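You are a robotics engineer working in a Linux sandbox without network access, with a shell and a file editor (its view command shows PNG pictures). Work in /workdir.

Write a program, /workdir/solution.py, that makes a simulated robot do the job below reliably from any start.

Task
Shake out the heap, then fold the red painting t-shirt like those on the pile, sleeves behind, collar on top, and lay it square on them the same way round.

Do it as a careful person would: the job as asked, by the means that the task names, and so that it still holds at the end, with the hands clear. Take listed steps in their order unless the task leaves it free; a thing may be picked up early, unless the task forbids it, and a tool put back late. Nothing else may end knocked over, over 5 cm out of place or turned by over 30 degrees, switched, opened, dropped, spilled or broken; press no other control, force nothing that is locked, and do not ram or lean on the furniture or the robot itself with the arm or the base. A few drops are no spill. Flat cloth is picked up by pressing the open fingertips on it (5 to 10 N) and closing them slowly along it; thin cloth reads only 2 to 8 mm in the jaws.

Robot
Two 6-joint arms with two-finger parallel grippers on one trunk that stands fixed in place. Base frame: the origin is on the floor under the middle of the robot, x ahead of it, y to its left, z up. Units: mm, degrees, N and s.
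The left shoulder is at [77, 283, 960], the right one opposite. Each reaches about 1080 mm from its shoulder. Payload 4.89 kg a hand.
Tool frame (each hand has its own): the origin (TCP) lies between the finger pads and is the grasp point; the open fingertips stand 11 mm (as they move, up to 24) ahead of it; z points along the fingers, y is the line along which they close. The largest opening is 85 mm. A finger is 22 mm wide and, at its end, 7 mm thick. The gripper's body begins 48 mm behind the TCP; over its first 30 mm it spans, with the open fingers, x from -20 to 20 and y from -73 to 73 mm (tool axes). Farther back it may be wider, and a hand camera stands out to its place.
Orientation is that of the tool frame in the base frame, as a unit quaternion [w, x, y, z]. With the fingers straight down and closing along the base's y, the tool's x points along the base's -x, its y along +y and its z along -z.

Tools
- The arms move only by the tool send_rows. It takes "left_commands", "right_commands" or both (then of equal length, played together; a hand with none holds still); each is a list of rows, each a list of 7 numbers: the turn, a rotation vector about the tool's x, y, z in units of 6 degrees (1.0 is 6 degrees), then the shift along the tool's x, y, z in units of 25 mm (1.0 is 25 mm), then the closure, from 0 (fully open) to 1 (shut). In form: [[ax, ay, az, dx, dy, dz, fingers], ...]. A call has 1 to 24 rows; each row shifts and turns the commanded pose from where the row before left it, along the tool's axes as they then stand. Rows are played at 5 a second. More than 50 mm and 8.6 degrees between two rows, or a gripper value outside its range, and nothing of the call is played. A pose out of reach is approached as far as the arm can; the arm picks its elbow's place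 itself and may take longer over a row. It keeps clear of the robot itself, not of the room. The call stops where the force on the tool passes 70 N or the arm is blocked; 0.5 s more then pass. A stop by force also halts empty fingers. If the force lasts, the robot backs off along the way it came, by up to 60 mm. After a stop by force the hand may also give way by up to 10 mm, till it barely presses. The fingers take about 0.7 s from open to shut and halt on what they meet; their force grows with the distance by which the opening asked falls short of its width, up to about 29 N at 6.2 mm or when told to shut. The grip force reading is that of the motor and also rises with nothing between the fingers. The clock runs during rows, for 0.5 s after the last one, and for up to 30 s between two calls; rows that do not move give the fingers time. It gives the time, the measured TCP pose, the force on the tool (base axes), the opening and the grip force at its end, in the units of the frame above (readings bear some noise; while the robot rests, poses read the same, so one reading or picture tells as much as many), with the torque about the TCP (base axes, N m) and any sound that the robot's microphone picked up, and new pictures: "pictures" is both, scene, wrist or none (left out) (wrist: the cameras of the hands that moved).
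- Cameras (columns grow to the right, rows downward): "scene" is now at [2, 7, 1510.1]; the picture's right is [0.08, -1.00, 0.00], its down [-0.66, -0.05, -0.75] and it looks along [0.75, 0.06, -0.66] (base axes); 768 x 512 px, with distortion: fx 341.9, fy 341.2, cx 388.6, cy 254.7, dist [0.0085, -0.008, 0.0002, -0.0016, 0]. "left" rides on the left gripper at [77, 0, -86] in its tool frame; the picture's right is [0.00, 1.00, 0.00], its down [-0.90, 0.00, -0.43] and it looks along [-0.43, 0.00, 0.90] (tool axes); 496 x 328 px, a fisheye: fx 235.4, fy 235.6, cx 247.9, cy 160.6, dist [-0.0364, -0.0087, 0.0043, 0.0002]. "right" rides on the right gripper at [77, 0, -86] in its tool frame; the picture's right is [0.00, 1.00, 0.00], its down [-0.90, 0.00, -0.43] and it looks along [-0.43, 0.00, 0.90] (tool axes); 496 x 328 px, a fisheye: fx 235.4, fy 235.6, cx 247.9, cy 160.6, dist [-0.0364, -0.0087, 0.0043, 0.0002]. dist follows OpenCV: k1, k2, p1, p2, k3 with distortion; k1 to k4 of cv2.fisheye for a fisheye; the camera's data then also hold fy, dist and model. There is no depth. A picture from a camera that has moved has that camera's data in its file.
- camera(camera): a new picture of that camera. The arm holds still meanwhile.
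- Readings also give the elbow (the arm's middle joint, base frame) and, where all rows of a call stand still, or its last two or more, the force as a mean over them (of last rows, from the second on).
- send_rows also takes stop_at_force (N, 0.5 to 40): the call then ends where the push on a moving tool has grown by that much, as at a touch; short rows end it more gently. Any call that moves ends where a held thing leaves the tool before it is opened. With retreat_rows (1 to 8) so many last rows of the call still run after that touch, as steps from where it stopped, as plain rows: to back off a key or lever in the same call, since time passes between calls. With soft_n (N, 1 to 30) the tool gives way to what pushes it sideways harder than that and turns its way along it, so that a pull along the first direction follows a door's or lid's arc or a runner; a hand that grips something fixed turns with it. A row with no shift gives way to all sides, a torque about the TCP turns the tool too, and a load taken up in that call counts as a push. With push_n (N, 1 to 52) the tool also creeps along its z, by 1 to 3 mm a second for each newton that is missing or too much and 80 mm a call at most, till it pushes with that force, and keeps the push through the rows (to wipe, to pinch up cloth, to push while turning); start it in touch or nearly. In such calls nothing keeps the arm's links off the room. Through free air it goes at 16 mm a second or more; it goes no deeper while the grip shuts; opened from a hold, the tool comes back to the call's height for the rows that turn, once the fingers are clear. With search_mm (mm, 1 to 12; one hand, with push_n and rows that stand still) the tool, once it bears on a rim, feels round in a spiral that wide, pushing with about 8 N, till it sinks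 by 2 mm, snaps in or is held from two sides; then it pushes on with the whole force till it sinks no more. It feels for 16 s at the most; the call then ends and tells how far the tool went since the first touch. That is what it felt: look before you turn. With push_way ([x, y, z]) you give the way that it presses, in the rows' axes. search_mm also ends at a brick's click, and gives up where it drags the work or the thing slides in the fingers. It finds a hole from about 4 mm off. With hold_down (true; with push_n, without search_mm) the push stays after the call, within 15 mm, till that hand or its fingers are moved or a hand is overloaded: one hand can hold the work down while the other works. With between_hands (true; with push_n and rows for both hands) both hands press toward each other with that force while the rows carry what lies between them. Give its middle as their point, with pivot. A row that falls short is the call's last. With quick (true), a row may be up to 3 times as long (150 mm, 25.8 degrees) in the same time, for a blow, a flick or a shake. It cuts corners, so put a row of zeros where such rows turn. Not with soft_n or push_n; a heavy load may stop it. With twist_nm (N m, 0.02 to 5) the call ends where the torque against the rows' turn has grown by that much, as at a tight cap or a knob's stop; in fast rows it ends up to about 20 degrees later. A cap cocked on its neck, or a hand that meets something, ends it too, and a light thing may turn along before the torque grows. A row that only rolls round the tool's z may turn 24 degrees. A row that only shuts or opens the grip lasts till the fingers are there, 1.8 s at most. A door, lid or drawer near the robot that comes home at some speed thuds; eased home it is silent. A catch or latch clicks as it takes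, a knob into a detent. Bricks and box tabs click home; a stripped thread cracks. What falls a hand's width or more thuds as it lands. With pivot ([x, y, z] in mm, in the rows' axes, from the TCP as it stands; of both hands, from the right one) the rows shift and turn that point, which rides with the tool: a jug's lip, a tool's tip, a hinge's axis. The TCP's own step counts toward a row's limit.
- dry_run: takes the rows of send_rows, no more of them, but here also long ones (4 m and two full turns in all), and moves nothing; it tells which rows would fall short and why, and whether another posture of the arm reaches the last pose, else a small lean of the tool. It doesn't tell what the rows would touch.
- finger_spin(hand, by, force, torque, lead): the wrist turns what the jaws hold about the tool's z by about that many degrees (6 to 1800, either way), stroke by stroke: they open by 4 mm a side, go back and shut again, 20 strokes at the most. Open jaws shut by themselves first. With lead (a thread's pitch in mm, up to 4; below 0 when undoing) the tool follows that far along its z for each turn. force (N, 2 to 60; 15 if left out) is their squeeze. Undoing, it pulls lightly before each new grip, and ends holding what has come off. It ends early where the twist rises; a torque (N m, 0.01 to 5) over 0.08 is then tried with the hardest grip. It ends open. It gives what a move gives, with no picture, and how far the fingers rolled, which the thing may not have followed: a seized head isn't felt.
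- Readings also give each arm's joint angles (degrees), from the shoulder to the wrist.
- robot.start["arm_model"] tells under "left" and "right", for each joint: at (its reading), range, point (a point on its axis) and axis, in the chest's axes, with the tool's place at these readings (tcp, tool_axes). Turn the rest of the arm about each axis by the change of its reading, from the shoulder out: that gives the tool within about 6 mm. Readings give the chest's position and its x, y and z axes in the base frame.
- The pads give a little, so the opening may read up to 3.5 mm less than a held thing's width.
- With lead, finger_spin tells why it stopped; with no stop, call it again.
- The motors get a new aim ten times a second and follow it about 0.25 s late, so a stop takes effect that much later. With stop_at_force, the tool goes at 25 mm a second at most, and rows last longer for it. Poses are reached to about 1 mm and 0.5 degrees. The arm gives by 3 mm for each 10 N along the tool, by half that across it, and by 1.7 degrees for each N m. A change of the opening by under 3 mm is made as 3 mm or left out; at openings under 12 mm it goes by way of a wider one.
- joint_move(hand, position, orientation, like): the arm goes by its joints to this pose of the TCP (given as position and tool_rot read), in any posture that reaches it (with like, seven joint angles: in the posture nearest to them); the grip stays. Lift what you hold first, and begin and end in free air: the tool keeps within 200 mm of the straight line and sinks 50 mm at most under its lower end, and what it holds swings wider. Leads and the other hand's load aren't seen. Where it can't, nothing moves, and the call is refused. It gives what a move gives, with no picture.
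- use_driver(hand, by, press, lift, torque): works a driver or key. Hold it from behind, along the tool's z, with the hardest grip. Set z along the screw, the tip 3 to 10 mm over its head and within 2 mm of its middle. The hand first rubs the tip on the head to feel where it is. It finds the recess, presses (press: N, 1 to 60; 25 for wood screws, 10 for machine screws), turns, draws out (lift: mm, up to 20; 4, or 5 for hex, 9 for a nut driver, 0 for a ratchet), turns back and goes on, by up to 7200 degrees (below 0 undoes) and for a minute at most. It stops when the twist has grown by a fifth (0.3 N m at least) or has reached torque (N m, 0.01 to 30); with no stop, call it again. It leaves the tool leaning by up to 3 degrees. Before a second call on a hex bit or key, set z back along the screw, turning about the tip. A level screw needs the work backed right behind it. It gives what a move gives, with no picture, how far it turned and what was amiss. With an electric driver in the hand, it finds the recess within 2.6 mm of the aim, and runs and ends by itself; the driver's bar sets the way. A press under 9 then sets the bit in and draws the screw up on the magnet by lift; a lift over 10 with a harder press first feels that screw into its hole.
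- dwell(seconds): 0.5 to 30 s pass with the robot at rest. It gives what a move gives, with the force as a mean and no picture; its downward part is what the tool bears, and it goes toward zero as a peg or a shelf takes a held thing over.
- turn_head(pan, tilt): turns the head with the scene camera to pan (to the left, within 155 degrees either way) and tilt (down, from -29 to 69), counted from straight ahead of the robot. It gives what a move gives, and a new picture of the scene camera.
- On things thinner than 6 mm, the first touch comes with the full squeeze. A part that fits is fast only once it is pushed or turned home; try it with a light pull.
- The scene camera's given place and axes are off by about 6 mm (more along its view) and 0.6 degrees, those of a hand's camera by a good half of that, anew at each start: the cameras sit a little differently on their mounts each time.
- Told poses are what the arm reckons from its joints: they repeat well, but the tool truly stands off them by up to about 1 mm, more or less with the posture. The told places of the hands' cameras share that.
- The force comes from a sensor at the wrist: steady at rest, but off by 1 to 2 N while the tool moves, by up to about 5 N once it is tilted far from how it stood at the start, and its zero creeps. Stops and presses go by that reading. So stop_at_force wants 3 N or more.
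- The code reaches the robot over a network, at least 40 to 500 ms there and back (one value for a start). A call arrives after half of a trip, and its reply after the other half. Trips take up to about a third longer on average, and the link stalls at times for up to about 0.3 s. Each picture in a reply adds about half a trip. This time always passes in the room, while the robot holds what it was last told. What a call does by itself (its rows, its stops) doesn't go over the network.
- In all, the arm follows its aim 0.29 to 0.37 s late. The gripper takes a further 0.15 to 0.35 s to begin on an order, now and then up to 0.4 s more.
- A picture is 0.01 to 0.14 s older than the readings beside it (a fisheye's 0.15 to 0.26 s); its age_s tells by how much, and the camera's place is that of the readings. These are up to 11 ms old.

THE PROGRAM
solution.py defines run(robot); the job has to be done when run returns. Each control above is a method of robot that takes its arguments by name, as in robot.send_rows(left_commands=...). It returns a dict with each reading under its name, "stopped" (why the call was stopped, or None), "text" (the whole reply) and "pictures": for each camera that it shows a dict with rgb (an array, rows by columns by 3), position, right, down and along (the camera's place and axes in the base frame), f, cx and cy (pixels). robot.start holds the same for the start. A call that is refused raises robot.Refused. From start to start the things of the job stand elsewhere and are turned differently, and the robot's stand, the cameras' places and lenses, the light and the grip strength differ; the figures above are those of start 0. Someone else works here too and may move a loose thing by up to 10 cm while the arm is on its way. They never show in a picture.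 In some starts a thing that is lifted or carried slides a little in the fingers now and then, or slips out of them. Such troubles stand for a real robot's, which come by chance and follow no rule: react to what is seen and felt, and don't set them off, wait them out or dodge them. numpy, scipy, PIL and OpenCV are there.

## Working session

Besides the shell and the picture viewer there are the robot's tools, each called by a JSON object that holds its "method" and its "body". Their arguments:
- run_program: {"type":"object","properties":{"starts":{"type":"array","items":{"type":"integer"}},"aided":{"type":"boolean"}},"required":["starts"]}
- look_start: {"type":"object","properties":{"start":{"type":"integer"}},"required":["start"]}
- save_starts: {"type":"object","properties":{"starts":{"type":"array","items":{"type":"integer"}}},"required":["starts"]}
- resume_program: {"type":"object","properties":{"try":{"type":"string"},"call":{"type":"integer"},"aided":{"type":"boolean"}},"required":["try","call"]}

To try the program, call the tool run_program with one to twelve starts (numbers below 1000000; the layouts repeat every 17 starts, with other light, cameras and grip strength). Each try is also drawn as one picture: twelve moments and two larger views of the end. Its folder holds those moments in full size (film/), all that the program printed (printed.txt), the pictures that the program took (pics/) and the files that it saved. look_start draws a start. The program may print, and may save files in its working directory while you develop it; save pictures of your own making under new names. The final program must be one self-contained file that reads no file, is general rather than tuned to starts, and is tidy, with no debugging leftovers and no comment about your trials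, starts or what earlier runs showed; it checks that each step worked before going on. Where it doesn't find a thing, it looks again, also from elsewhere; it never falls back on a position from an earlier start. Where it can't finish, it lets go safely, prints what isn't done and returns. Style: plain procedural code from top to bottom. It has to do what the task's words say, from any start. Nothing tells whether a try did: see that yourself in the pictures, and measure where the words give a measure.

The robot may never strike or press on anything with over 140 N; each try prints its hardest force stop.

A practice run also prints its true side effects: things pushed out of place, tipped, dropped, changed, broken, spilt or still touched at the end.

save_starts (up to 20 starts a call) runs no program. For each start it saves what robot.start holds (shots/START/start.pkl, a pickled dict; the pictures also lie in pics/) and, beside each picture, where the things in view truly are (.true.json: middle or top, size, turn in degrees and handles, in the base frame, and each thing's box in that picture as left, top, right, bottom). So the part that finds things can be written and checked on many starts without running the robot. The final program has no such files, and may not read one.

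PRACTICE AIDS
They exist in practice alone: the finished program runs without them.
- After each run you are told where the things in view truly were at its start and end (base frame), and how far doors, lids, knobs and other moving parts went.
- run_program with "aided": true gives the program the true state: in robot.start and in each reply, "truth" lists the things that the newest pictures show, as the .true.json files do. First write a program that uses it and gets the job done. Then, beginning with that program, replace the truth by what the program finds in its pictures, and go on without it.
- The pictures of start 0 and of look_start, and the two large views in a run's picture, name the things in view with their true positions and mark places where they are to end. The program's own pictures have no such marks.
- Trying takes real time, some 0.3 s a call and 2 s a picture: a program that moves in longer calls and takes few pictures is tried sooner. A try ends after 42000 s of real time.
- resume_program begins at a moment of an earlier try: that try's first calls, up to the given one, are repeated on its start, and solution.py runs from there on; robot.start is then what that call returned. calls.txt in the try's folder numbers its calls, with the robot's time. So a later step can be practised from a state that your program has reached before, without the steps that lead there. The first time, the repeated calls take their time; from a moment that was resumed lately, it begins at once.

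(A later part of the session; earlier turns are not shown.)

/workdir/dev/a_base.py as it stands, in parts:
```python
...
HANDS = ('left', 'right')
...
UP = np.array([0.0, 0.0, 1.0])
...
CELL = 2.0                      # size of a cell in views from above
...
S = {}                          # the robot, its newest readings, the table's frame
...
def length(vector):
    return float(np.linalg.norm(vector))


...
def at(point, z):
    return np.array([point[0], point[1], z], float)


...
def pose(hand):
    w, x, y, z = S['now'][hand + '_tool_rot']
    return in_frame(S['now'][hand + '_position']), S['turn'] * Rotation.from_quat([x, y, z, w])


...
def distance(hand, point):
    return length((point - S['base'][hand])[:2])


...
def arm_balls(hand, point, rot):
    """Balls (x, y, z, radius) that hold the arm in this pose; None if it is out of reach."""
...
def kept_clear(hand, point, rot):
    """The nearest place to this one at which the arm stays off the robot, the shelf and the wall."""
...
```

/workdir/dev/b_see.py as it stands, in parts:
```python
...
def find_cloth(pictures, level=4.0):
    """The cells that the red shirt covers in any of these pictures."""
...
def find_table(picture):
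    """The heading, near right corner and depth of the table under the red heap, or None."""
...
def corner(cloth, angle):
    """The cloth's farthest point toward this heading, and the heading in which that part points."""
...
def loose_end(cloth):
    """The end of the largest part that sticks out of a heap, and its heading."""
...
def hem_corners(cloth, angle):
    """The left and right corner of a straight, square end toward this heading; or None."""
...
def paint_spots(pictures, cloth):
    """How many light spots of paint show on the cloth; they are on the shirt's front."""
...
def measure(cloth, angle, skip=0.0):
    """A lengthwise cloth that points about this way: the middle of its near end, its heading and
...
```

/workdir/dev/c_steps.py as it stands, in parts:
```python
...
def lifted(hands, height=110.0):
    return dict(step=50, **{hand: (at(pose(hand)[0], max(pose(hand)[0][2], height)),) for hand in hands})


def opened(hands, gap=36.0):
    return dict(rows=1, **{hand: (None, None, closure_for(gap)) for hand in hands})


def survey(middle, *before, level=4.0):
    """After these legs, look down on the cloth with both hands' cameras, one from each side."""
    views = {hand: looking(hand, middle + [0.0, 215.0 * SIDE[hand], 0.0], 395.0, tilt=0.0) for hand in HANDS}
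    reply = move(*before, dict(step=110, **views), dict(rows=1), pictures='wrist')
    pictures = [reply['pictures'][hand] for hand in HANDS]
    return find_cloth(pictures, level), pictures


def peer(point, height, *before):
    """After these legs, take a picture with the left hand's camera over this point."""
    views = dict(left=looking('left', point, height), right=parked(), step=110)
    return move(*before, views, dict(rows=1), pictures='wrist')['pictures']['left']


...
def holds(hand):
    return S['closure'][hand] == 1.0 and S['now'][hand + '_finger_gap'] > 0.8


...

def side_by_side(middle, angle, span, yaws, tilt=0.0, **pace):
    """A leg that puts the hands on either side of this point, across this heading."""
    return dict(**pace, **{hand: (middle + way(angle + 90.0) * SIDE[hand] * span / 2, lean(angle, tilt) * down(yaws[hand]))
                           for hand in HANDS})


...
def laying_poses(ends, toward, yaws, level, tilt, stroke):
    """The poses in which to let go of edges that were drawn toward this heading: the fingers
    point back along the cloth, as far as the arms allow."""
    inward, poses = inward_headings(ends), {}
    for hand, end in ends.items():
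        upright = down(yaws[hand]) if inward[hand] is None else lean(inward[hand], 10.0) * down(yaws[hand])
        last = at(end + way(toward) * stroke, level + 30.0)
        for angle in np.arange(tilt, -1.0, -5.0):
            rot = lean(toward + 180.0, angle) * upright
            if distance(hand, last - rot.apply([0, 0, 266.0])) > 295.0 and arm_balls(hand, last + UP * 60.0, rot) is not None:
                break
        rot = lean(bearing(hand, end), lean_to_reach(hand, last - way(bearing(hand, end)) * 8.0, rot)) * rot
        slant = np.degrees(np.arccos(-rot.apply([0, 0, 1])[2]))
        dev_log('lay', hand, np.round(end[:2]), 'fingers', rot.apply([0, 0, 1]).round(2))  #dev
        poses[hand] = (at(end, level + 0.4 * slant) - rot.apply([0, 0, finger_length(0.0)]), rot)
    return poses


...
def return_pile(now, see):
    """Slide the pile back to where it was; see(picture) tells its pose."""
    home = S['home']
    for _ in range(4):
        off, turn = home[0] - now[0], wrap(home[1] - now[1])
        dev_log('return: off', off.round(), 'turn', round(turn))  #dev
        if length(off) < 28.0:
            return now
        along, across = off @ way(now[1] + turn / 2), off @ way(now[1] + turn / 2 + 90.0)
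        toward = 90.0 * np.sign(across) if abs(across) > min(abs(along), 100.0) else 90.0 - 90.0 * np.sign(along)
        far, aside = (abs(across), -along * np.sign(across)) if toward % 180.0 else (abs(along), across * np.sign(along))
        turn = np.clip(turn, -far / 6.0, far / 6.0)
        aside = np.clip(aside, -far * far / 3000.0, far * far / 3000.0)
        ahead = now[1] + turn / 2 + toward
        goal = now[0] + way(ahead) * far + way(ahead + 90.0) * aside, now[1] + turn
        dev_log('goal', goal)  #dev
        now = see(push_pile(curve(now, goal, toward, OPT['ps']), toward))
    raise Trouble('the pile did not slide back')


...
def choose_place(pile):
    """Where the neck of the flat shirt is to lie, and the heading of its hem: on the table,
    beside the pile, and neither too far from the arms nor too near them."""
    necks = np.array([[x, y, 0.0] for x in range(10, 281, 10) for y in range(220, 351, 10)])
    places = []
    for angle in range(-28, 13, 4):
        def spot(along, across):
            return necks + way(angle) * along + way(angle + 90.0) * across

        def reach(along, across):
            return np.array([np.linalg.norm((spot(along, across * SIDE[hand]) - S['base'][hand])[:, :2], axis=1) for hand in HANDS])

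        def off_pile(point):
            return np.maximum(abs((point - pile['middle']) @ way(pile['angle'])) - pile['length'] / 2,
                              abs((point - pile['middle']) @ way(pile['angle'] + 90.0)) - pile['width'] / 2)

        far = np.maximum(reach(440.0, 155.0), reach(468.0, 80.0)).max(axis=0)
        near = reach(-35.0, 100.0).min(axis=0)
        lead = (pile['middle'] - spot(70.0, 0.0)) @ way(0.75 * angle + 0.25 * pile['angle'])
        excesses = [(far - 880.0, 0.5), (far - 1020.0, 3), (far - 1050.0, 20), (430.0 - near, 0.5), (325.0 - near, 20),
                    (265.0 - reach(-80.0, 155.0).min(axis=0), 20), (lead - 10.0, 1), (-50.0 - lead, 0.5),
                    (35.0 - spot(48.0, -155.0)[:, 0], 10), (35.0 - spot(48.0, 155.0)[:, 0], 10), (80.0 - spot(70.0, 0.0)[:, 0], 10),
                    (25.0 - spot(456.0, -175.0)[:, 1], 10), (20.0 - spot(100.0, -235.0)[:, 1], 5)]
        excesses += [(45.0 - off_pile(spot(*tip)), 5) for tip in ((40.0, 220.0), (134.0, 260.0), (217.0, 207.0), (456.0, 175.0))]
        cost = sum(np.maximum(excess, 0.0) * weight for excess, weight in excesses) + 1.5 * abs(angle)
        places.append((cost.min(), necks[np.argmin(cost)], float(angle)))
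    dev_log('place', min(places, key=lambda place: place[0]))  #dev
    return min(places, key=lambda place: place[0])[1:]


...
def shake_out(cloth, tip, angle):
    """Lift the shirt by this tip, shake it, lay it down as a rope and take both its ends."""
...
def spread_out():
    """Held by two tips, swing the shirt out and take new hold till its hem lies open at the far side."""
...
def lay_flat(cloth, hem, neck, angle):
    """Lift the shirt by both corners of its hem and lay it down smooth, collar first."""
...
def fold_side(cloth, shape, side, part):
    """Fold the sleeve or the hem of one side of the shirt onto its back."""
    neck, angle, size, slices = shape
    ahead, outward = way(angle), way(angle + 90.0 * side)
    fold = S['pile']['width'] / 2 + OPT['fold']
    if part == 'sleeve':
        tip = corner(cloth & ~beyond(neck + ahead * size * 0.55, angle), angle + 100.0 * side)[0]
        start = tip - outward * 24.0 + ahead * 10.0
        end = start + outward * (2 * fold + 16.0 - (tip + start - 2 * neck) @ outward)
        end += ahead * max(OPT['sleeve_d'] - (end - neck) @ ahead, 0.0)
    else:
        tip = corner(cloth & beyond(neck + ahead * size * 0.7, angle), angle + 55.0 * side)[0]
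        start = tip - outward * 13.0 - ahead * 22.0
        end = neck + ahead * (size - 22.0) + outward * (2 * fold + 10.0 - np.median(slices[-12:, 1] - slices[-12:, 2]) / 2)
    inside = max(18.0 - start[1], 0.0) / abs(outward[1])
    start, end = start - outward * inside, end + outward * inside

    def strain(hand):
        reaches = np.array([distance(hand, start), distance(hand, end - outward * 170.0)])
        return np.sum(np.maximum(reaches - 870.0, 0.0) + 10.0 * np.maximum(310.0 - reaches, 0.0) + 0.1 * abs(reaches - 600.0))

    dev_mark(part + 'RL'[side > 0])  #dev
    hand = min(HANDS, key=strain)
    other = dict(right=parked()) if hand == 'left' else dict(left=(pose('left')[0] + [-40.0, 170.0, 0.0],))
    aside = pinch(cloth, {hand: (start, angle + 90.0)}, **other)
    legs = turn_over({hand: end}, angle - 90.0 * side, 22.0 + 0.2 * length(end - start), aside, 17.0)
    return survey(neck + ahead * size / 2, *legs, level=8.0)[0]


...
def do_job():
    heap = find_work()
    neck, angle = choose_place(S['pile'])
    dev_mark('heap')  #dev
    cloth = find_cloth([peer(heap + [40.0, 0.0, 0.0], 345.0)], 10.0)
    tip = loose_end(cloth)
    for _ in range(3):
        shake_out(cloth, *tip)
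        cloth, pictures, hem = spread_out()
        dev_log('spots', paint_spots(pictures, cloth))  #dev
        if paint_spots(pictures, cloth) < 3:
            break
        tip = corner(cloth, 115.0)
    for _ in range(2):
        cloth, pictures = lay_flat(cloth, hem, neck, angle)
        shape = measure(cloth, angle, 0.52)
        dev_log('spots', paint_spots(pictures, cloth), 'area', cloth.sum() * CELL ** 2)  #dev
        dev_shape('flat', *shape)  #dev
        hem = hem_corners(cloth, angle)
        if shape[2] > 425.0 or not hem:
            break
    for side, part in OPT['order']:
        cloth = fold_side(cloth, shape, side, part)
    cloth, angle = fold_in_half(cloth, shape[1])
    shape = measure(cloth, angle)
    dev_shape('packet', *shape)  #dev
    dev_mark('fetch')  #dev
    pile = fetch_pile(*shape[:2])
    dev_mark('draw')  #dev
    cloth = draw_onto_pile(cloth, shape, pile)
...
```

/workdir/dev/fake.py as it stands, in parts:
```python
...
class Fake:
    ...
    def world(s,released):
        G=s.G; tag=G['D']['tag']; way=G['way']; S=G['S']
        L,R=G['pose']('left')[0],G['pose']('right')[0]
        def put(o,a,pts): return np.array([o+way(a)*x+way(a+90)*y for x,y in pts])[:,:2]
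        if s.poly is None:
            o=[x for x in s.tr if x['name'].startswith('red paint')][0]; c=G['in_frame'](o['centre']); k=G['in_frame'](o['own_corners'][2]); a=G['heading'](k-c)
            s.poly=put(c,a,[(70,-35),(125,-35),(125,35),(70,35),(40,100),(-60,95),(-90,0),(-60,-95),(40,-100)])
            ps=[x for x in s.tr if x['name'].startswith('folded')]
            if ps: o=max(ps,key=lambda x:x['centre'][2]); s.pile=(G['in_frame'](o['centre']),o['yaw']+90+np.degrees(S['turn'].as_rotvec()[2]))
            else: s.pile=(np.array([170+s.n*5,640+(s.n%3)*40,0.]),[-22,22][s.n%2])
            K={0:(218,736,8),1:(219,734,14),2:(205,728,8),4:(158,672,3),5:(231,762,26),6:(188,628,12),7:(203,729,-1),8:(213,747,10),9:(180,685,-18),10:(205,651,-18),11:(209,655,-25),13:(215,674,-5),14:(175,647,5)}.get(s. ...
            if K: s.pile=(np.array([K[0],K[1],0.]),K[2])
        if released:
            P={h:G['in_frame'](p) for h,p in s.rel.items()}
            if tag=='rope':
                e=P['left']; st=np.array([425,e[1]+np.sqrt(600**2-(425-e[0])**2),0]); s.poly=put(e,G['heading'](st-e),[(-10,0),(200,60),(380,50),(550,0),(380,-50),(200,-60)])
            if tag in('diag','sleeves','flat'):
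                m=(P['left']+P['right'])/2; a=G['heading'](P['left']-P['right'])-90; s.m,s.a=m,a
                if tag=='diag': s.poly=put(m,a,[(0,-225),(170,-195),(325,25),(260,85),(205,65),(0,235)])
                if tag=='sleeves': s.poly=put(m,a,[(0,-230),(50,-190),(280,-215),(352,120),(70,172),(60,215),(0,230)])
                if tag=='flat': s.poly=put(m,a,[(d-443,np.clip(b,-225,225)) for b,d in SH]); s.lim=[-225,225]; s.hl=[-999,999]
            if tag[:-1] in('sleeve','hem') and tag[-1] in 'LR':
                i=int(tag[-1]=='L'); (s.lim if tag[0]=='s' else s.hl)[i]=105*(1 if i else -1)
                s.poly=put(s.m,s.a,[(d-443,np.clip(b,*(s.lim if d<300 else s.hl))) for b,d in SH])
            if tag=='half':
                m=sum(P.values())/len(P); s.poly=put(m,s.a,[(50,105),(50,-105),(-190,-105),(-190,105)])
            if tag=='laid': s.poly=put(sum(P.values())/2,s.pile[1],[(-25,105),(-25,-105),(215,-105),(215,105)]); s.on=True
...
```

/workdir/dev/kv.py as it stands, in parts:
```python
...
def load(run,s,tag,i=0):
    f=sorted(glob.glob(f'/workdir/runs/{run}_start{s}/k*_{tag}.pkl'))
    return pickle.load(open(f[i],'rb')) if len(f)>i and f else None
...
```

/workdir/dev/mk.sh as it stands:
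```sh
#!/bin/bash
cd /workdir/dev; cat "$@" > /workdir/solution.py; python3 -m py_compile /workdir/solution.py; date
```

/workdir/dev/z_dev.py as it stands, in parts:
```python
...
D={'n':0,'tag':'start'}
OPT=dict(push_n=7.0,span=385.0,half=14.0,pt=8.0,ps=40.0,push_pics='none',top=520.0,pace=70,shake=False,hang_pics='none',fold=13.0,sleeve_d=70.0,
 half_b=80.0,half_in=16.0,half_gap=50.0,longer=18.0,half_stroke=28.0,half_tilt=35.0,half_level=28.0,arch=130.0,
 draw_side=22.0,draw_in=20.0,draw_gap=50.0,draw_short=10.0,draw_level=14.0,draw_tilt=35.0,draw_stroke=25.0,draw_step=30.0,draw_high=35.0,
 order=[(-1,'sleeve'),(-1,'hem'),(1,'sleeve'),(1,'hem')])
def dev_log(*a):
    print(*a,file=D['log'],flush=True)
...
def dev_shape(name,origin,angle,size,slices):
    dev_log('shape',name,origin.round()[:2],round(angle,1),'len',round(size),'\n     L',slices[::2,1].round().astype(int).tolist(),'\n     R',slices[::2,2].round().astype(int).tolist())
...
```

```bash
cd /workdir/dev; python3 - <<'E'
p='c_steps.py'; s=open(p).read()
s=s.replace("+ 1.5 * abs(angle)","+ 2.0 * abs(angle) + 1.5 * abs(angle - pile['angle'])").replace("far * far / 3000.0","far * far / 2000.0")
a=s.index("    cloth = find_cloth([peer(heap + [40.0"); b=s.index("    for side, part in OPT['order']")
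s=s[:a]+'''    tip = None
    for _ in range(3):
        try:
            if tip is None:
                cloth = find_cloth([peer(heap + [40.0, 0.0, 0.0], 345.0)], 10.0)
                tip = loose_end(cloth)
            shake_out(cloth, *tip)
            cloth, pictures, hem = spread_out()
            dev_log('spots', paint_spots(pictures, cloth))  #dev
            if paint_spots(pictures, cloth) >= 3:
                tip = corner(cloth, 115.0)
                continue
            for _ in range(2):
                cloth, pictures = lay_flat(cloth, hem, neck, angle)
                shape = measure(cloth, angle, 0.52)
                dev_log('spots', paint_spots(pictures, cloth), 'area', cloth.sum() * CELL ** 2)  #dev
                dev_shape('flat', *shape)  #dev
                hem = hem_corners(cloth, angle)
                if shape[2] > 425.0 or not hem:
                    break
            break
        except Trouble as trouble:
            dev_log('TROUBLE', trouble)  #dev
            print(D['tag'], trouble)
            cloth = survey(np.array([S['near'] + 200.0, 265.0, 0.0]), *letting_go())[0]
            tip = loose_end(cloth)
'''+s[b:]
s=s.replace('''def side_by_side(''','''def letting_go():
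    """Legs that bring what the hands hold down onto the table, open them and lift them."""
    high = [hand for hand in HANDS if holds(hand) and pose(hand)[0][2] > 140.0]
    if not high:
        return [opened(HANDS), lifted(HANDS, 150.0)]
    shift = [S['near'] + 150.0, 265.0, 0.0] - (pose('left')[0] + pose('right')[0]) / 2 if len(high) == 2 or \\
        length(pose('left')[0] - pose('right')[0]) < 520.0 else np.zeros(3)
    return [dict(step=60, **{hand: (at(pose(hand)[0] + shift, 140.0),) for hand in HANDS}), opened(HANDS), lifted(HANDS, 200.0)]


def side_by_side(''')
open(p,'w').write(s)
p='z_dev.py'; s=open(p).read()
s=s.replace("push_pics='none'","push_pics='both'").replace("hang_pics='none'","hang_pics='scene'")
open(p,'w').write(s)
E
cat > v.py <<'E'
VARIANTS={51:dict(),
53:dict(shake=True,draw_high=90.,pt=0.),
55:dict(pace=45,half_stroke=0.,draw_stroke=0.),
56:dict(pace=110,arch=180.,draw_in=10.,draw_gap=40.),
57:dict(shake=True,top=560.,half_tilt=0.,draw_tilt=0.,pt=12.),
59:dict(top=480.,half_in=8.,half_gap=40.,draw_gap=70.,draw_in=25.),
60:dict(shake=True,pace=45,arch=90.,draw_high=10.),
61:dict(pace=110,half_level=38.,draw_level=22.,pt=0.),
62:dict(shake=True,draw_in=10.,draw_gap=40.,draw_stroke=12.),
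64:dict(),
65:dict(top=560.,order=[(-1,'sleeve'),(1,'sleeve'),(-1,'hem'),(1,'hem')],draw_in=12.,draw_gap=60.),
67:dict(pace=45,half_stroke=15.,draw_tilt=20.,pt=12.)}
E
./mk.sh a_base.py b_see.py c_steps.py z_dev.py v.py; python3 -u fake.py 51 53 55 56 57 59 60 61 62 64 65 67 2>&1 | grep -v '^final' | cut -c1-330; grep -h guard /tmp/f/x_start{51,53,55,56,57,59,60,61,62,64,65,67}/log.txt | awk '{print}' | cut -c1-80 | head -70
```

```text
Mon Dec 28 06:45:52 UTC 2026
51 final off -6 0 turn 0 size 240 x 210 fill 1.00
    t 166.0 calls 61 arms 55 ('laid', 55, 2, [5, 6], [[50.0, 446.0, 91.0], [-7.0, 289.0, 91.0]]) near 35.0 bad 0 []
place ((119.40422984575734), ([ 50., 350.,   0.]), -20.0)|fetch: along -235 across 422 turn 28|shift 0 goal (([136.90191003, 317.1679742 ,   0.        ]), -19.932619|fetch: along -168 across 8 turn 0|return: off [ 78. 411.   0.] turn 28|return: off [-1.  8.  0.] turn 0|
53 final off -5 0 turn 0 size 240 x 210 fill 1.00
    t 173.2 calls 61 arms 32 ('half', 47, 0, [9, 8], [[167.0, 342.0, 90.0], [144.0, 176.0, 90.0]]) near 35.0 bad 0 []
place ((98.63813152889976), ([ 90., 270.,   0.]), -8.0)|fetch: along -215 across 471 turn 16|shift 0 goal (([185.77008813, 255.01936317,   0.        ]), -7.9269331|fetch: along -169 across 7 turn 0|return: off [ 18. 467.   0.] turn 16|return: off [-1.  7.  0.] turn 0|
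55 final off -1 -0 turn -0 size 240 x 210 fill 1.00
    t 166.0 calls 61 arms 89 ('half', 45, 3, [8, 8], [[178.0, 345.0, 33.0], [178.0, 175.0, 33.0]]) near 110.0 bad 0 []
place ((83.99684012610538), ([140., 260.,   0.]), 0.0)|fetch: along -264 across 412 turn 3|shift 0 goal (([253.91318646, 260.        ,   0.        ]), 0.0)|fetch: along -168 across 8 turn 0|return: off [-96. 404.   0.] turn 3|return: off [-2.  8.  0.] turn 0|
56 final off -15 -0 turn -0 size 239 x 210 fill 1.00
    t 165.4 calls 61 arms 89 ('half', 45, 2, [8, 8], [[233.0, 353.0, 33.0], [220.0, 183.0, 33.0]]) near 80.0 bad 0 []
place ((76.40784804227187), ([190., 270.,   0.]), -4.0)|fetch: along -258 across 492 turn 30|shift 0 goal (([284.02268062, 264.75367434,   0.        ]), -4.1848020|fetch: along -168 across 8 turn 0|return: off [-54. 489.   0.] turn 30|return: off [-4.  7.  0.] turn 0|
57 final off 8 -0 turn -0 size 239 x 210 fill 1.00
    t 170.6 calls 62 arms 72 ('sleeves', 22, 7, [6, 6], [[435.0, 338.0, 135.0], [400.0, 75.0, 138.0]]) near 130.0 bad 0 []
place ((341.47942071605996), ([ 50., 240.,   0.]), -4.0)|fetch: along -144 across 397 turn 16|shift 0 goal (([135.99377955, 233.90043151,   0.        ]), -3.9603120|fetch: along -168 across 8 turn 0|return: off [ 51. 386.   0.] turn 16|return: off [3. 8. 0.] turn 0|
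59 final off 4 -0 turn -0 size 240 x 210 fill 1.00
    t 167.0 calls 61 arms 89 ('half', 45, 2, [8, 8], [[238.0, 345.0, 35.0], [238.0, 175.0, 35.0]]) near 165.0 bad 0 []
place ((116.2169763434635), ([210., 260.,   0.]), 0.0)|fetch: along -263 across 489 turn 10|shift 0 goal (([307.40835085, 258.        ,   0.        ]), 0.0)|fetch: along -169 across 8 turn 0|return: off [-94. 481.   0.] turn 10|return: off [-1.  8.  0.] turn 0|
60 final off -1 -1 turn -0 size 240 x 211 fill 1.00
    t 171.0 calls 63 arms -3 ('sleeveL', 36, 4, [8, 6], [[358.0, 598.0, 309.0], [314.0, 488.0, 138.0]]) near 120.0 bad 0 []
place ((110.80031737413455), ([170., 290.,   0.]), 0.0)|fetch: along -248 across 392 turn -18|shift 0 goal (([229.55090791, 293.        ,   0.        ]), 0.0)|fetch: along -198 across 8 turn 0|return: off [-50. 384.   0.] turn -18|return: off [-37.  13.   0.] turn 0|return: off [-6.  2.  0.] turn 0|
61 final off -4 0 turn -0 size 239 x 210 fill 1.00
    t 164.8 calls 61 arms 89 ('half', 45, 3, [8, 8], [[68.0, 340.0, 33.0], [44.0, 170.0, 33.0]]) near 35.0 bad 0 []
place ((168.52256386668375), ([ 20., 260.,   0.]), -8.0)|fetch: along -132 across 414 turn -10|shift 0 goal (([112.05061478, 246.06316416,   0.        ]), -7.9435715|fetch: along -168 across 6 turn 0|return: off [ 92. 398.   0.] turn -10|return: off [2. 7. 0.] turn 0|
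62 final off -11 -0 turn -0 size 238 x 210 fill 1.00
    t 172.2 calls 62 arms 32 ('half', 45, 2, [9, 8], [[118.0, 336.0, 33.0], [94.0, 170.0, 33.0]]) near 35.0 bad 0 []
place ((337.1381143884966), ([ 70., 260.,   0.]), -8.0)|fetch: along -179 across 414 turn -17|shift 0 goal (([162.38725388, 243.00236484,   0.        ]), -7.9073383|fetch: along -168 across 8 turn 0|return: off [ 45. 404.   0.] turn -17|return: off [3. 7. 0.] turn 0|
64 final off 1 -1 turn -0 size 240 x 210 fill 1.00
    t 180.4 calls 64 arms 15 ('flat', 26, 10, [1, 5], [[21.0, 522.0, 520.0], [-122.0, 253.0, 520.0]]) near 35.0 bad 0 []
place ((1243.2055288363874), ([ 20., 350.,   0.]), -28.0)|back 10.0|fetch: along -230 across 384 turn 23|shift 0 goal (([ 89.88250305, 305.40931441,   0.        ]), -27.950972|fetch: along -168 across 7 turn 0|return: off [122. 362.   0.] turn 23|return: off [1. 7. 0.] turn 0|
65 final off -10 -0 turn -0 size 239 x 210 fill 1.00
    t 164.4 calls 61 arms 89 ('half', 45, 3, [8, 8], [[188.0, 350.0, 33.0], [164.0, 180.0, 33.0]]) near 100.0 bad 0 []
place ((85.23035588748996), ([140., 270.,   0.]), -8.0)|fetch: along -283 across 379 turn 13|shift 0 goal (([237.01984043, 255.59665148,   0.        ]), -7.8290162|fetch: along -168 across 8 turn 0|return: off [-63. 383.   0.] turn 13|return: off [-1.  8.  0.] turn 0|
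67 final off 1 0 turn -0 size 240 x 210 fill 1.00
    t 181.0 calls 65 arms 88 ('laid', 57, 2, [5, 6], [[213.0, 362.0, 87.0], [188.0, 197.0, 88.0]]) near 150.0 bad 0 []
place ((330.57448117434603), ([230., 270.,   0.]), -8.0)|fetch: along -41 across 448 turn 30|shift -180 goal (([316.7989119 , 254.15912707,   0.        ]), -7.9801|fetch: along -203 across 354 turn 30|shift 0 goal (([316.7989119 , 254.15912707,   0.        ]), -7.9801286|fetch: along -168 across 9 turn 0|return: off [187. 417.  
   guard right [557. -67. 315.] [ 0.  0. -8.] lean 0
   guard right [588. 108.  96.] [-8.  0.  0.] lean 0
   guard right [610.  97. 131.] [-32.   0.   0.] lean 0
   guard right [610.  27. 148.] [-16.   0.   0.] lean 0
   guard left [617. 344.  59.] [-8.  0.  0.] lean 0
   guard left [617. 344.  59.] [-8.  0.  0.] lean 0
   guard left [617. 344.  59.] [-8.  0.  0.] lean 0
   guard left [632. 352.  98.] [-8.  0.  0.] lean 3
   guard left [419. 392. 309.] [ 0.  0. -8.] lean 0
   guard left [419. 392. 309.] [ 0.  0. -8.] lean 0
   guard right [419. 116. 309.] [ 0.  0. -8.] lean 0
   guard right [419. 116. 309.] [ 0.  0. -8.] lean 0
   guard left [418. 392. 309.] [ 0.  0. -8.] lean 0
   guard left [418. 392. 309.] [ 0.  0. -8.] lean 0
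   guard right [418. 116. 309.] [ 0.  0. -8.] lean 0
   guard right [418. 116. 309.] [ 0.  0. -8.] lean 0
   guard left [418. 392. 309.] [ 0.  0. -8.] lean 0
   guard left [418. 392. 309.] [ 0.  0. -8.] lean 0
   guard right [418. 116. 309.] [ 0.  0. -8.] lean 0
   guard right [418. 116. 309.] [ 0.  0. -8.] lean 0
   guard left [418. 392. 309.] [ 0.  0. -8.] lean 0
   guard left [418. 392. 309.] [ 0.  0. -8.] lean 0
   guard right [418. 116. 309.] [ 0.  0. -8.] lean 0
   guard right [418. 116. 309.] [ 0.  0. -8.] lean 0
   guard left [418. 392. 309.] [ 0.  0. -8.] lean 0
   guard left [418. 392. 309.] [ 0.  0. -8.] lean 0
   guard right [418. 116. 309.] [ 0.  0. -8.] lean 0
   guard right [418. 116. 309.] [ 0.  0. -8.] lean 0
   guard left [404. 228. 317.] [ 0.  0. -8.] lean 0
   guard left [440. 398. 309.] [  0.   0. -16.] lean 0
   guard left [440. 398. 309.] [  0.   0. -16.] lean 0
   guard right [440. 122. 309.] [  0.   0. -16.] lean 0
   guard right [440. 122. 309.] [  0.   0. -16.] lean 0
   guard left [438. 398. 309.] [  0.   0. -16.] lean 0
   guard left [438. 398. 309.] [  0.   0. -16.] lean 0
   guard right [438. 122. 309.] [  0.   0. -16.] lean 0
   guard right [438. 122. 309.] [  0.   0. -16.] lean 0
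   guard left [438. 398. 309.] [  0.   0. -16.] lean 0
   guard left [438. 398. 309.] [  0.   0. -16.] lean 0
   guard right [438. 122. 309.] [  0.   0. -16.] lean 0
   guard right [438. 122. 309.] [  0.   0. -16.] lean 0
   guard left [438. 398. 309.] [  0.   0. -16.] lean 0
   guard left [438. 398. 309.] [  0.   0. -16.] lean 0
   guard right [438. 122. 309.] [  0.   0. -16.] lean 0
   guard right [438. 122. 309.] [  0.   0. -16.] lean 0
   guard left [438. 398. 309.] [  0.   0. -16.] lean 0
   guard left [438. 398. 309.] [  0.   0. -16.] lean 0
   guard right [438. 122. 309.] [  0.   0. -16.] lean 0
   guard right [438. 122. 309.] [  0.   0. -16.] lean 0
   guard left [671. 344.  57.] [-8.  0.  0.] lean 0
   guard left [671. 344.  57.] [-8.  0.  0.] lean 0
   guard left [685. 344.  57.] [-24.   0.   0.] lean 0
   guard left [699. 344.  57.] [-40.   0.   0.] lean 0
   guard left [706. 352.  98.] [-40.   0.   0.] lean 0
   guard left [714. 359. 139.] [-48.   0.   0.] lean 0
   guard left [693. 337. 159.] [-24.   0.   0.] lean 0
   guard left [504. 622. 300.] [ 0.  0. -8.] lean 0
   guard left [504. 622. 300.] [ 0.  0. -8.] lean 0
   guard left [458. 376. 309.] [  0.   0. -16.] lean 0
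   guard left [458. 376. 309.] [  0.   0. -16.] lean 0
   guard right [458. 100. 309.] [  0.   0. -16.] lean 0
   guard right [458. 100. 309.] [  0.   0. -16.] lean 0
   guard left [456. 376. 309.] [  0.   0. -16.] lean 0
   guard left [456. 376. 309.] [  0.   0. -16.] lean 0
   guard right [456. 100. 309.] [  0.   0. -16.] lean 0
   guard right [456. 100. 309.] [  0.   0. -16.] lean 0
   guard left [456. 376. 309.] [  0.   0. -16.] lean 0
   guard left [456. 376. 309.] [  0.   0. -16.] lean 0
   guard right [456. 100. 309.] [  0.   0. -16.] lean 0
   guard right [456. 100. 309.] [  0.   0. -16.] lean 0
```

```bash
cd /workdir/dev; python3 - <<'E'
p='c_steps.py'; s=open(p).read()
s=s.replace('''            if distance(hand, last - rot.apply([0, 0, 266.0])) > 295.0 and arm_balls(hand, last + UP * 60.0, rot) is not None:
''','''            back = last - rot.apply([0, 0, 85.0])
            if distance(hand, last - rot.apply([0, 0, 266.0])) > 295.0 and arm_balls(hand, last + UP * 60.0, rot) is not None \\
                    and kept_clear(hand, back, rot)[0] > back[0] - 10.0:
''')
s=s.replace("dict(left=(pose('left')[0] + [-40.0, 170.0, 0.0],))","dict(left=([pose('left')[0][0] - 40.0, max(start[1] + 280.0, 560.0), 300.0] * np.ones(3),))")
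open(p,'w').write(s)
s=open('fake.py').read().replace("[170+s.n*5,","[170+s.n%17*3,")
open('fake.py','w').write(s)
E
./mk.sh a_base.py b_see.py c_steps.py z_dev.py v.py; python3 -u fake.py 51 53 55 56 57 59 60 61 62 64 65 67 2>&1 | grep  '^    t\|Trouble\|Error' | cut -c1-230; grep -h '^lay' /tmp/f/x_start{51,59,64}/log.txt;  grep -h guard /tmp/f/x_start{51,53,55,56,57,59,60,61,62,64,65,67}/log.txt | grep -v ' 30[09].\]\| 317.\]'| cut -c1-80 | head -30
```

```text
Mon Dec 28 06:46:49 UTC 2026
    t 166.0 calls 61 arms 55 ('laid', 55, 2, [5, 6], [[50.0, 446.0, 91.0], [-7.0, 289.0, 91.0]]) near 35.0 bad 0 []
    t 173.2 calls 61 arms 32 ('half', 47, 1, [9, 8], [[206.0, 336.0, 129.0], [186.0, 171.0, 129.0]]) near 35.0 bad 0 []
    t 166.0 calls 61 arms 89 ('half', 45, 3, [8, 8], [[178.0, 345.0, 33.0], [178.0, 175.0, 33.0]]) near 110.0 bad 0 []
    t 165.4 calls 61 arms 89 ('half', 45, 2, [8, 8], [[233.0, 353.0, 33.0], [220.0, 183.0, 33.0]]) near 80.0 bad 0 []
    t 170.6 calls 62 arms 72 ('sleeves', 22, 7, [6, 6], [[435.0, 338.0, 135.0], [400.0, 75.0, 138.0]]) near 130.0 bad 0 []
    t 167.0 calls 61 arms 89 ('half', 45, 2, [8, 8], [[238.0, 345.0, 35.0], [238.0, 175.0, 35.0]]) near 165.0 bad 0 []
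    t 171.0 calls 63 arms -12 ('sleeveR', 31, 13, [8, 6], [[360.0, 560.0, 300.0], [314.0, 350.0, 120.0]]) near 120.0 bad 0 []
    t 164.8 calls 61 arms 89 ('half', 45, 3, [8, 8], [[68.0, 340.0, 33.0], [44.0, 170.0, 33.0]]) near 35.0 bad 0 []
    t 172.2 calls 62 arms 32 ('half', 45, 2, [9, 8], [[118.0, 336.0, 33.0], [94.0, 170.0, 33.0]]) near 35.0 bad 0 []
    t 180.4 calls 64 arms 15 ('flat', 26, 10, [1, 5], [[21.0, 522.0, 520.0], [-122.0, 253.0, 520.0]]) near 35.0 bad 0 []
    t 164.4 calls 61 arms 89 ('half', 45, 3, [8, 8], [[188.0, 350.0, 33.0], [164.0, 180.0, 33.0]]) near 100.0 bad 0 []
    t 167.0 calls 61 arms 89 ('laid', 55, 0, [8, 8], [[218.0, 349.0, 86.0], [214.0, 183.0, 88.0]]) near 150.0 bad 0 []
lay left [174. 272.] fingers [-0.2  -0.54 -0.82]
lay left [431. 135.] fingers [-0.2  -0.54 -0.82]
lay left [195. 332.] fingers [ 0.2   0.54 -0.82]
lay left [480. 271.] fingers [ 0.2   0.54 -0.82]
lay left [502. 271.] fingers [ 0.09 -0.2  -0.98]
lay right [446. 121.] fingers [ 0.1   0.19 -0.98]
lay left [ 85. 429.] fingers [ 0.47 -0.36 -0.81]
lay right [ 31. 280.] fingers [ 0.59 -0.03 -0.81]
lay left [352. 229.] fingers [ 0.   -0.57 -0.82]
lay left [640. 187.] fingers [ 0.   -0.57 -0.82]
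lay left [354. 291.] fingers [ 0.    0.57 -0.82]
lay left [640. 333.] fingers [ 0.    0.57 -0.82]
lay left [667. 340.] fingers [ 0.   -0.17 -0.98]
lay right [667. 180.] fingers [ 0.21  0.32 -0.93]
lay left [225. 344.] fingers [ 0.17 -0.17 -0.97]
lay right [225. 187.] fingers [ 0.56  0.17 -0.81]
lay left [133. 259.] fingers [-0.27 -0.5  -0.82]
lay left [362.  76.] fingers [-0.27 -0.5  -0.82]
lay left [161. 314.] fingers [ 0.27  0.5  -0.82]
lay left [435. 211.] fingers [ 0.27  0.5  -0.82]
lay left [447. 213.] fingers [-0.03 -0.16 -0.99]
lay right [372.  72.] fingers [ 0.48  0.48 -0.74]
lay left [ 54. 423.] fingers [ 0.42 -0.42 -0.81]
lay right [-20. 283.] fingers [ 0.1   0.2  -0.97]
   guard right [557. -67. 315.] [ 0.  0. -8.] lean 0
   guard left [617. 344.  59.] [-8.  0.  0.] lean 0
   guard left [617. 344.  59.] [-8.  0.  0.] lean 0
   guard left [617. 344.  59.] [-8.  0.  0.] lean 0
   guard left [632. 352.  98.] [-8.  0.  0.] lean 3
   guard left [662. 344. 110.] [-8.  0.  0.] lean 0
   guard left [692. 344.  57.] [-40.   0.   0.] lean 0
   guard left [692. 344.  57.] [-40.   0.   0.] lean 0
   guard left [707. 344.  57.] [-56.   0.   0.] lean 0
   guard left [715. 352.  98.] [-48.   0.   0.] lean 3
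   guard left [722. 359. 139.] [-48.   0.   0.] lean 6
   guard left [704. 337. 159.] [-32.   0.   0.] lean 3
   guard left [687. 314. 180.] [-24.   0.   0.] lean 0
```

```bash
cd /workdir/dev; python3 - <<'E'
p='c_steps.py'; s=open(p).read()
s=s.replace("dict(left=([pose('left')[0][0] - 40.0, max(start[1] + 280.0, 560.0), 300.0] * np.ones(3),))","dict(left=(np.array([pose('left')[0][0] - 40.0, max(start[1] + 280.0, end[1] + 380.0), 300.0]),))")
s=s.replace("(25.0 - spot(456.0, -175.0)[:, 1], 10),","(spot(480.0, 80.0)[:, 0] + 100.0 - S['wall'], 3), (25.0 - spot(456.0, -175.0)[:, 1], 10),")
open(p,'w').write(s)
import pickle
exec(open('a_base.py').read()+open('b_see.py').read())
for n in range(17):
    st=pickle.load(open(f'/workdir/shots/{n}/start.pkl','rb')); t=find_table(st['pictures']['scene']); print(n,t[0],t[1].round(),round(t[2]),end=' | ')
E
./mk.sh a_base.py b_see.py c_steps.py z_dev.py v.py; python3 -u fake.py 59 60 67 56 2>&1 | grep  '^    t\|Trouble\|Error\|place' | cut -c1-230;  grep -h guard /tmp/f/x_start{56,59,60,67}/log.txt | grep -v ' 30[09].\]\| 317.\]'| cut -c1-80 | head -30
```

```text
0 -0.75 [438. -80. 740.] 808 | 1 -1.0 [286. -30. 740.] 773 | 2 -45.75 [260.  39. 740.] 793 | 3 -45.25 [247.  43. 740.] 766 | 4 -0.75 [246. -90. 740.] 773 | 5 1.0 [ 255. -204.  740.] 786 | 6 -45.0 [ 177. -167.  740.] 753 | 7 -0.5 [349. -80. 740.] 785 | 8 0.0 [200. -50. 740.] 786 | 9 -0.25 [ 241. -419.  740.] 780 | 10 -0.5 [436. -88. 740.] 765 | 11 0.0 [336. 107. 740.] 779 | 12 -0.5 [240. -81. 740.] 807 | 13 0.0 [492. 173. 740.] 785 | 14 0.25 [ 253. -141.  740.] 761 | 15 -0.25 [ 338. -105.  740.] 770 | 16 0.0 [212. -40. 740.] 775 | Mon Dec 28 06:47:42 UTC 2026
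    t 166.8 calls 61 arms 89 ('half', 45, 2, [8, 8], [[235.0, 354.0, 35.0], [222.0, 183.0, 35.0]]) near 165.0 bad 0 []
place ((125.66970008023381), ([200., 270.,   0.]), -4.0)|fetch: along -289 across 479 turn 14|shift 0 goal (([300.70264539, 261.36842205,   0.        ]), -3.9142110|fetch: along -168 across 8 turn 0|return: off [-88. 478.   0.] tu
    t 171.0 calls 63 arms 35 ('draw', 54, 0, [8, 9], [[448.0, 379.0, 60.0], [448.0, 209.0, 60.0]]) near 120.0 bad 0 []
place ((110.80031737413455), ([170., 290.,   0.]), 0.0)|fetch: along -248 across 392 turn -18|shift 0 goal (([229.55090791, 293.        ,   0.        ]), 0.0)|fetch: along -198 across 8 turn 0|return: off [-50. 384.   0.] turn -18
    t 166.8 calls 61 arms 87 ('laid', 55, 2, [5, 6], [[173.0, 362.0, 85.0], [154.0, 196.0, 88.0]]) near 150.0 bad 0 []
place ((142.40304169861372), ([190., 270.,   0.]), -4.0)|fetch: along -259 across 413 turn 26|shift 0 goal (([279.31469554, 262.02070229,   0.        ]), -4.1149557|fetch: along -168 across 9 turn 0|return: off [-62. 409.   0.] tu
    t 165.4 calls 61 arms 89 ('half', 45, 2, [8, 8], [[233.0, 353.0, 33.0], [220.0, 183.0, 33.0]]) near 80.0 bad 0 []
place ((76.40784804227187), ([190., 270.,   0.]), -4.0)|fetch: along -258 across 492 turn 30|shift 0 goal (([284.02268062, 264.75367434,   0.        ]), -4.1848020|fetch: along -168 across 8 turn 0|return: off [-54. 489.   0.] tur
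   guard left [661. 321.  58.] [-32.   0.   0.] lean 0
   guard left [661. 321.  58.] [-32.   0.   0.] lean 0
   guard left [676. 320.  58.] [-48.   0.   0.] lean 0
   guard left [687. 327.  98.] [-48.   0.   0.] lean 3
   guard left [698. 334. 139.] [-48.   0.   0.] lean 6
   guard left [675. 309. 162.] [-40.   0.   0.] lean 0
```

```bash
cd /workdir/dev; sed -i 's/arm_balls(hand, last + UP \* 60.0, rot) is not None/arm_balls(hand, back, rot) is not None/' c_steps.py; ./mk.sh a_base.py b_see.py c_steps.py z_dev.py v.py; python3 -u fake.py 51 53 55 56 57 59 60 61 62 64 65 67 2>&1 | grep  '^    t\|Trouble\|Error' | cut -c1-200;  grep guard /tmp/f/x_start{51,53,55,56,57,59,60,61,62,64,65,67}/log.txt | grep -v ' 30[09].\]\| 317.\]'| cut -c1-100 | head -30; for s in 51 53 55 56 57 59 60 61 62 64 65 67; do grep -h '^lay' /tmp/f/x_start$s/log.txt | tail -4 | cut -d' ' -f2,5- | tr '\n' ' '; echo; done
```

```text
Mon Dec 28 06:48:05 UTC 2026
    t 166.0 calls 61 arms 55 ('laid', 55, 2, [5, 6], [[50.0, 446.0, 91.0], [-7.0, 289.0, 91.0]]) near 35.0 bad 0 []
    t 173.2 calls 61 arms 32 ('half', 47, 1, [9, 8], [[206.0, 336.0, 129.0], [186.0, 171.0, 129.0]]) near 35.0 bad 0 []
    t 166.2 calls 61 arms 87 ('draw', 54, 12, [8, 8], [[161.0, 351.0, 88.0], [155.0, 187.0, 91.0]]) near 110.0 bad 0 []
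    t 165.2 calls 61 arms 89 ('half', 45, 2, [8, 8], [[233.0, 353.0, 33.0], [220.0, 183.0, 33.0]]) near 80.0 bad 0 []
    t 170.6 calls 62 arms 72 ('sleeves', 22, 7, [6, 6], [[435.0, 338.0, 135.0], [400.0, 75.0, 138.0]]) near 130.0 bad 0 []
    t 166.8 calls 61 arms 89 ('half', 45, 2, [8, 8], [[235.0, 354.0, 35.0], [222.0, 183.0, 35.0]]) near 165.0 bad 0 []
    t 171.0 calls 63 arms 35 ('draw', 54, 0, [8, 9], [[448.0, 379.0, 60.0], [448.0, 209.0, 60.0]]) near 120.0 bad 0 []
    t 164.8 calls 61 arms 89 ('half', 45, 3, [8, 8], [[68.0, 340.0, 33.0], [44.0, 170.0, 33.0]]) near 35.0 bad 0 []
    t 172.2 calls 62 arms 32 ('half', 45, 2, [9, 8], [[118.0, 336.0, 33.0], [94.0, 170.0, 33.0]]) near 35.0 bad 0 []
    t 180.4 calls 64 arms 15 ('flat', 26, 10, [1, 5], [[21.0, 522.0, 520.0], [-122.0, 253.0, 520.0]]) near 35.0 bad 0 []
    t 164.4 calls 61 arms 89 ('half', 45, 3, [8, 8], [[188.0, 350.0, 33.0], [164.0, 180.0, 33.0]]) near 100.0 bad 0 []
    t 167.0 calls 61 arms 89 ('half', 45, 2, [8, 8], [[233.0, 353.0, 33.0], [220.0, 183.0, 33.0]]) near 150.0 bad 0 []
/tmp/f/x_start53/log.txt:   guard right [557. -67. 315.] [ 0.  0. -8.] lean 0
/tmp/f/x_start67/log.txt:   guard left [676. 328.  98.] [-8.  0.  0.] lean 0
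/tmp/f/x_start67/log.txt:   guard left [680. 335. 139.] [-8.  0.  0.] lean 0
left fingers [ 0.09 -0.2  -0.98] right fingers [ 0.1   0.19 -0.98] left 429.] fingers [ 0.47 -0.36 -0.81] right 280.] fingers [ 0.59 -0.03 -0.81] 
left fingers [ 0.37 -0.1  -0.92] right fingers [-0.46  0.24 -0.85] left fingers [ 0.54 -0.25 -0.81] right 195.] fingers [ 0.58  0.09 -0.81] 
left fingers [-0.25 -0.17 -0.95] right fingers [-0.    0.17 -0.98] left fingers [ 0.34 -0.17 -0.93] right fingers [ 0.56  0.17 -0.81] 
left fingers [-0.01 -0.17 -0.98] right fingers [ 0.01  0.17 -0.98] left fingers [ 0.48 -0.21 -0.85] right fingers [ 0.58  0.13 -0.81] 
left fingers [ 0.52 -0.2  -0.83] right fingers [ 0.01  0.17 -0.98] left 327.] fingers [-0.01 -0.17 -0.98] right 169.] fingers [ 0.01  0.17 -0.98] 
left fingers [-0.01 -0.17 -0.98] right fingers [ 0.14  0.26 -0.96] left fingers [ 0.16 -0.18 -0.97] right fingers [ 0.58  0.14 -0.81] 
left fingers [ 0.09 -0.23 -0.97] right fingers [-0.17  0.17 -0.97] left fingers [ 0.56 -0.17 -0.81] right fingers [ 0.17  0.17 -0.97] 
left fingers [-0.03 -0.17 -0.98] right fingers [ 0.12  0.22 -0.97] left 343.] fingers [ 0.39 -0.23 -0.89] right 186.] fingers [ 0.58  0.09 -0.81] 
left fingers [-0.2  -0.15 -0.97] right fingers [ 0.33  0.42 -0.85] left 342.] fingers [ 0.15 -0.2  -0.97] right 185.] fingers [ 0.58  0.09 -0.81] 
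left fingers [-0.03 -0.16 -0.99] right 72.] fingers [ 0.48  0.48 -0.74] left 423.] fingers [ 0.42 -0.42 -0.81] right fingers [ 0.1   0.2  -0.97] 
left fingers [-0.11 -0.16 -0.98] right fingers [-0.06  0.18 -0.98] left fingers [ 0.23 -0.21 -0.95] right fingers [ 0.58  0.09 -0.81] 
left fingers [-0.1  -0.17 -0.98] right fingers [ 0.14  0.26 -0.96] left fingers [ 0.16 -0.18 -0.97] right fingers [ 0.35  0.15 -0.93] 
```

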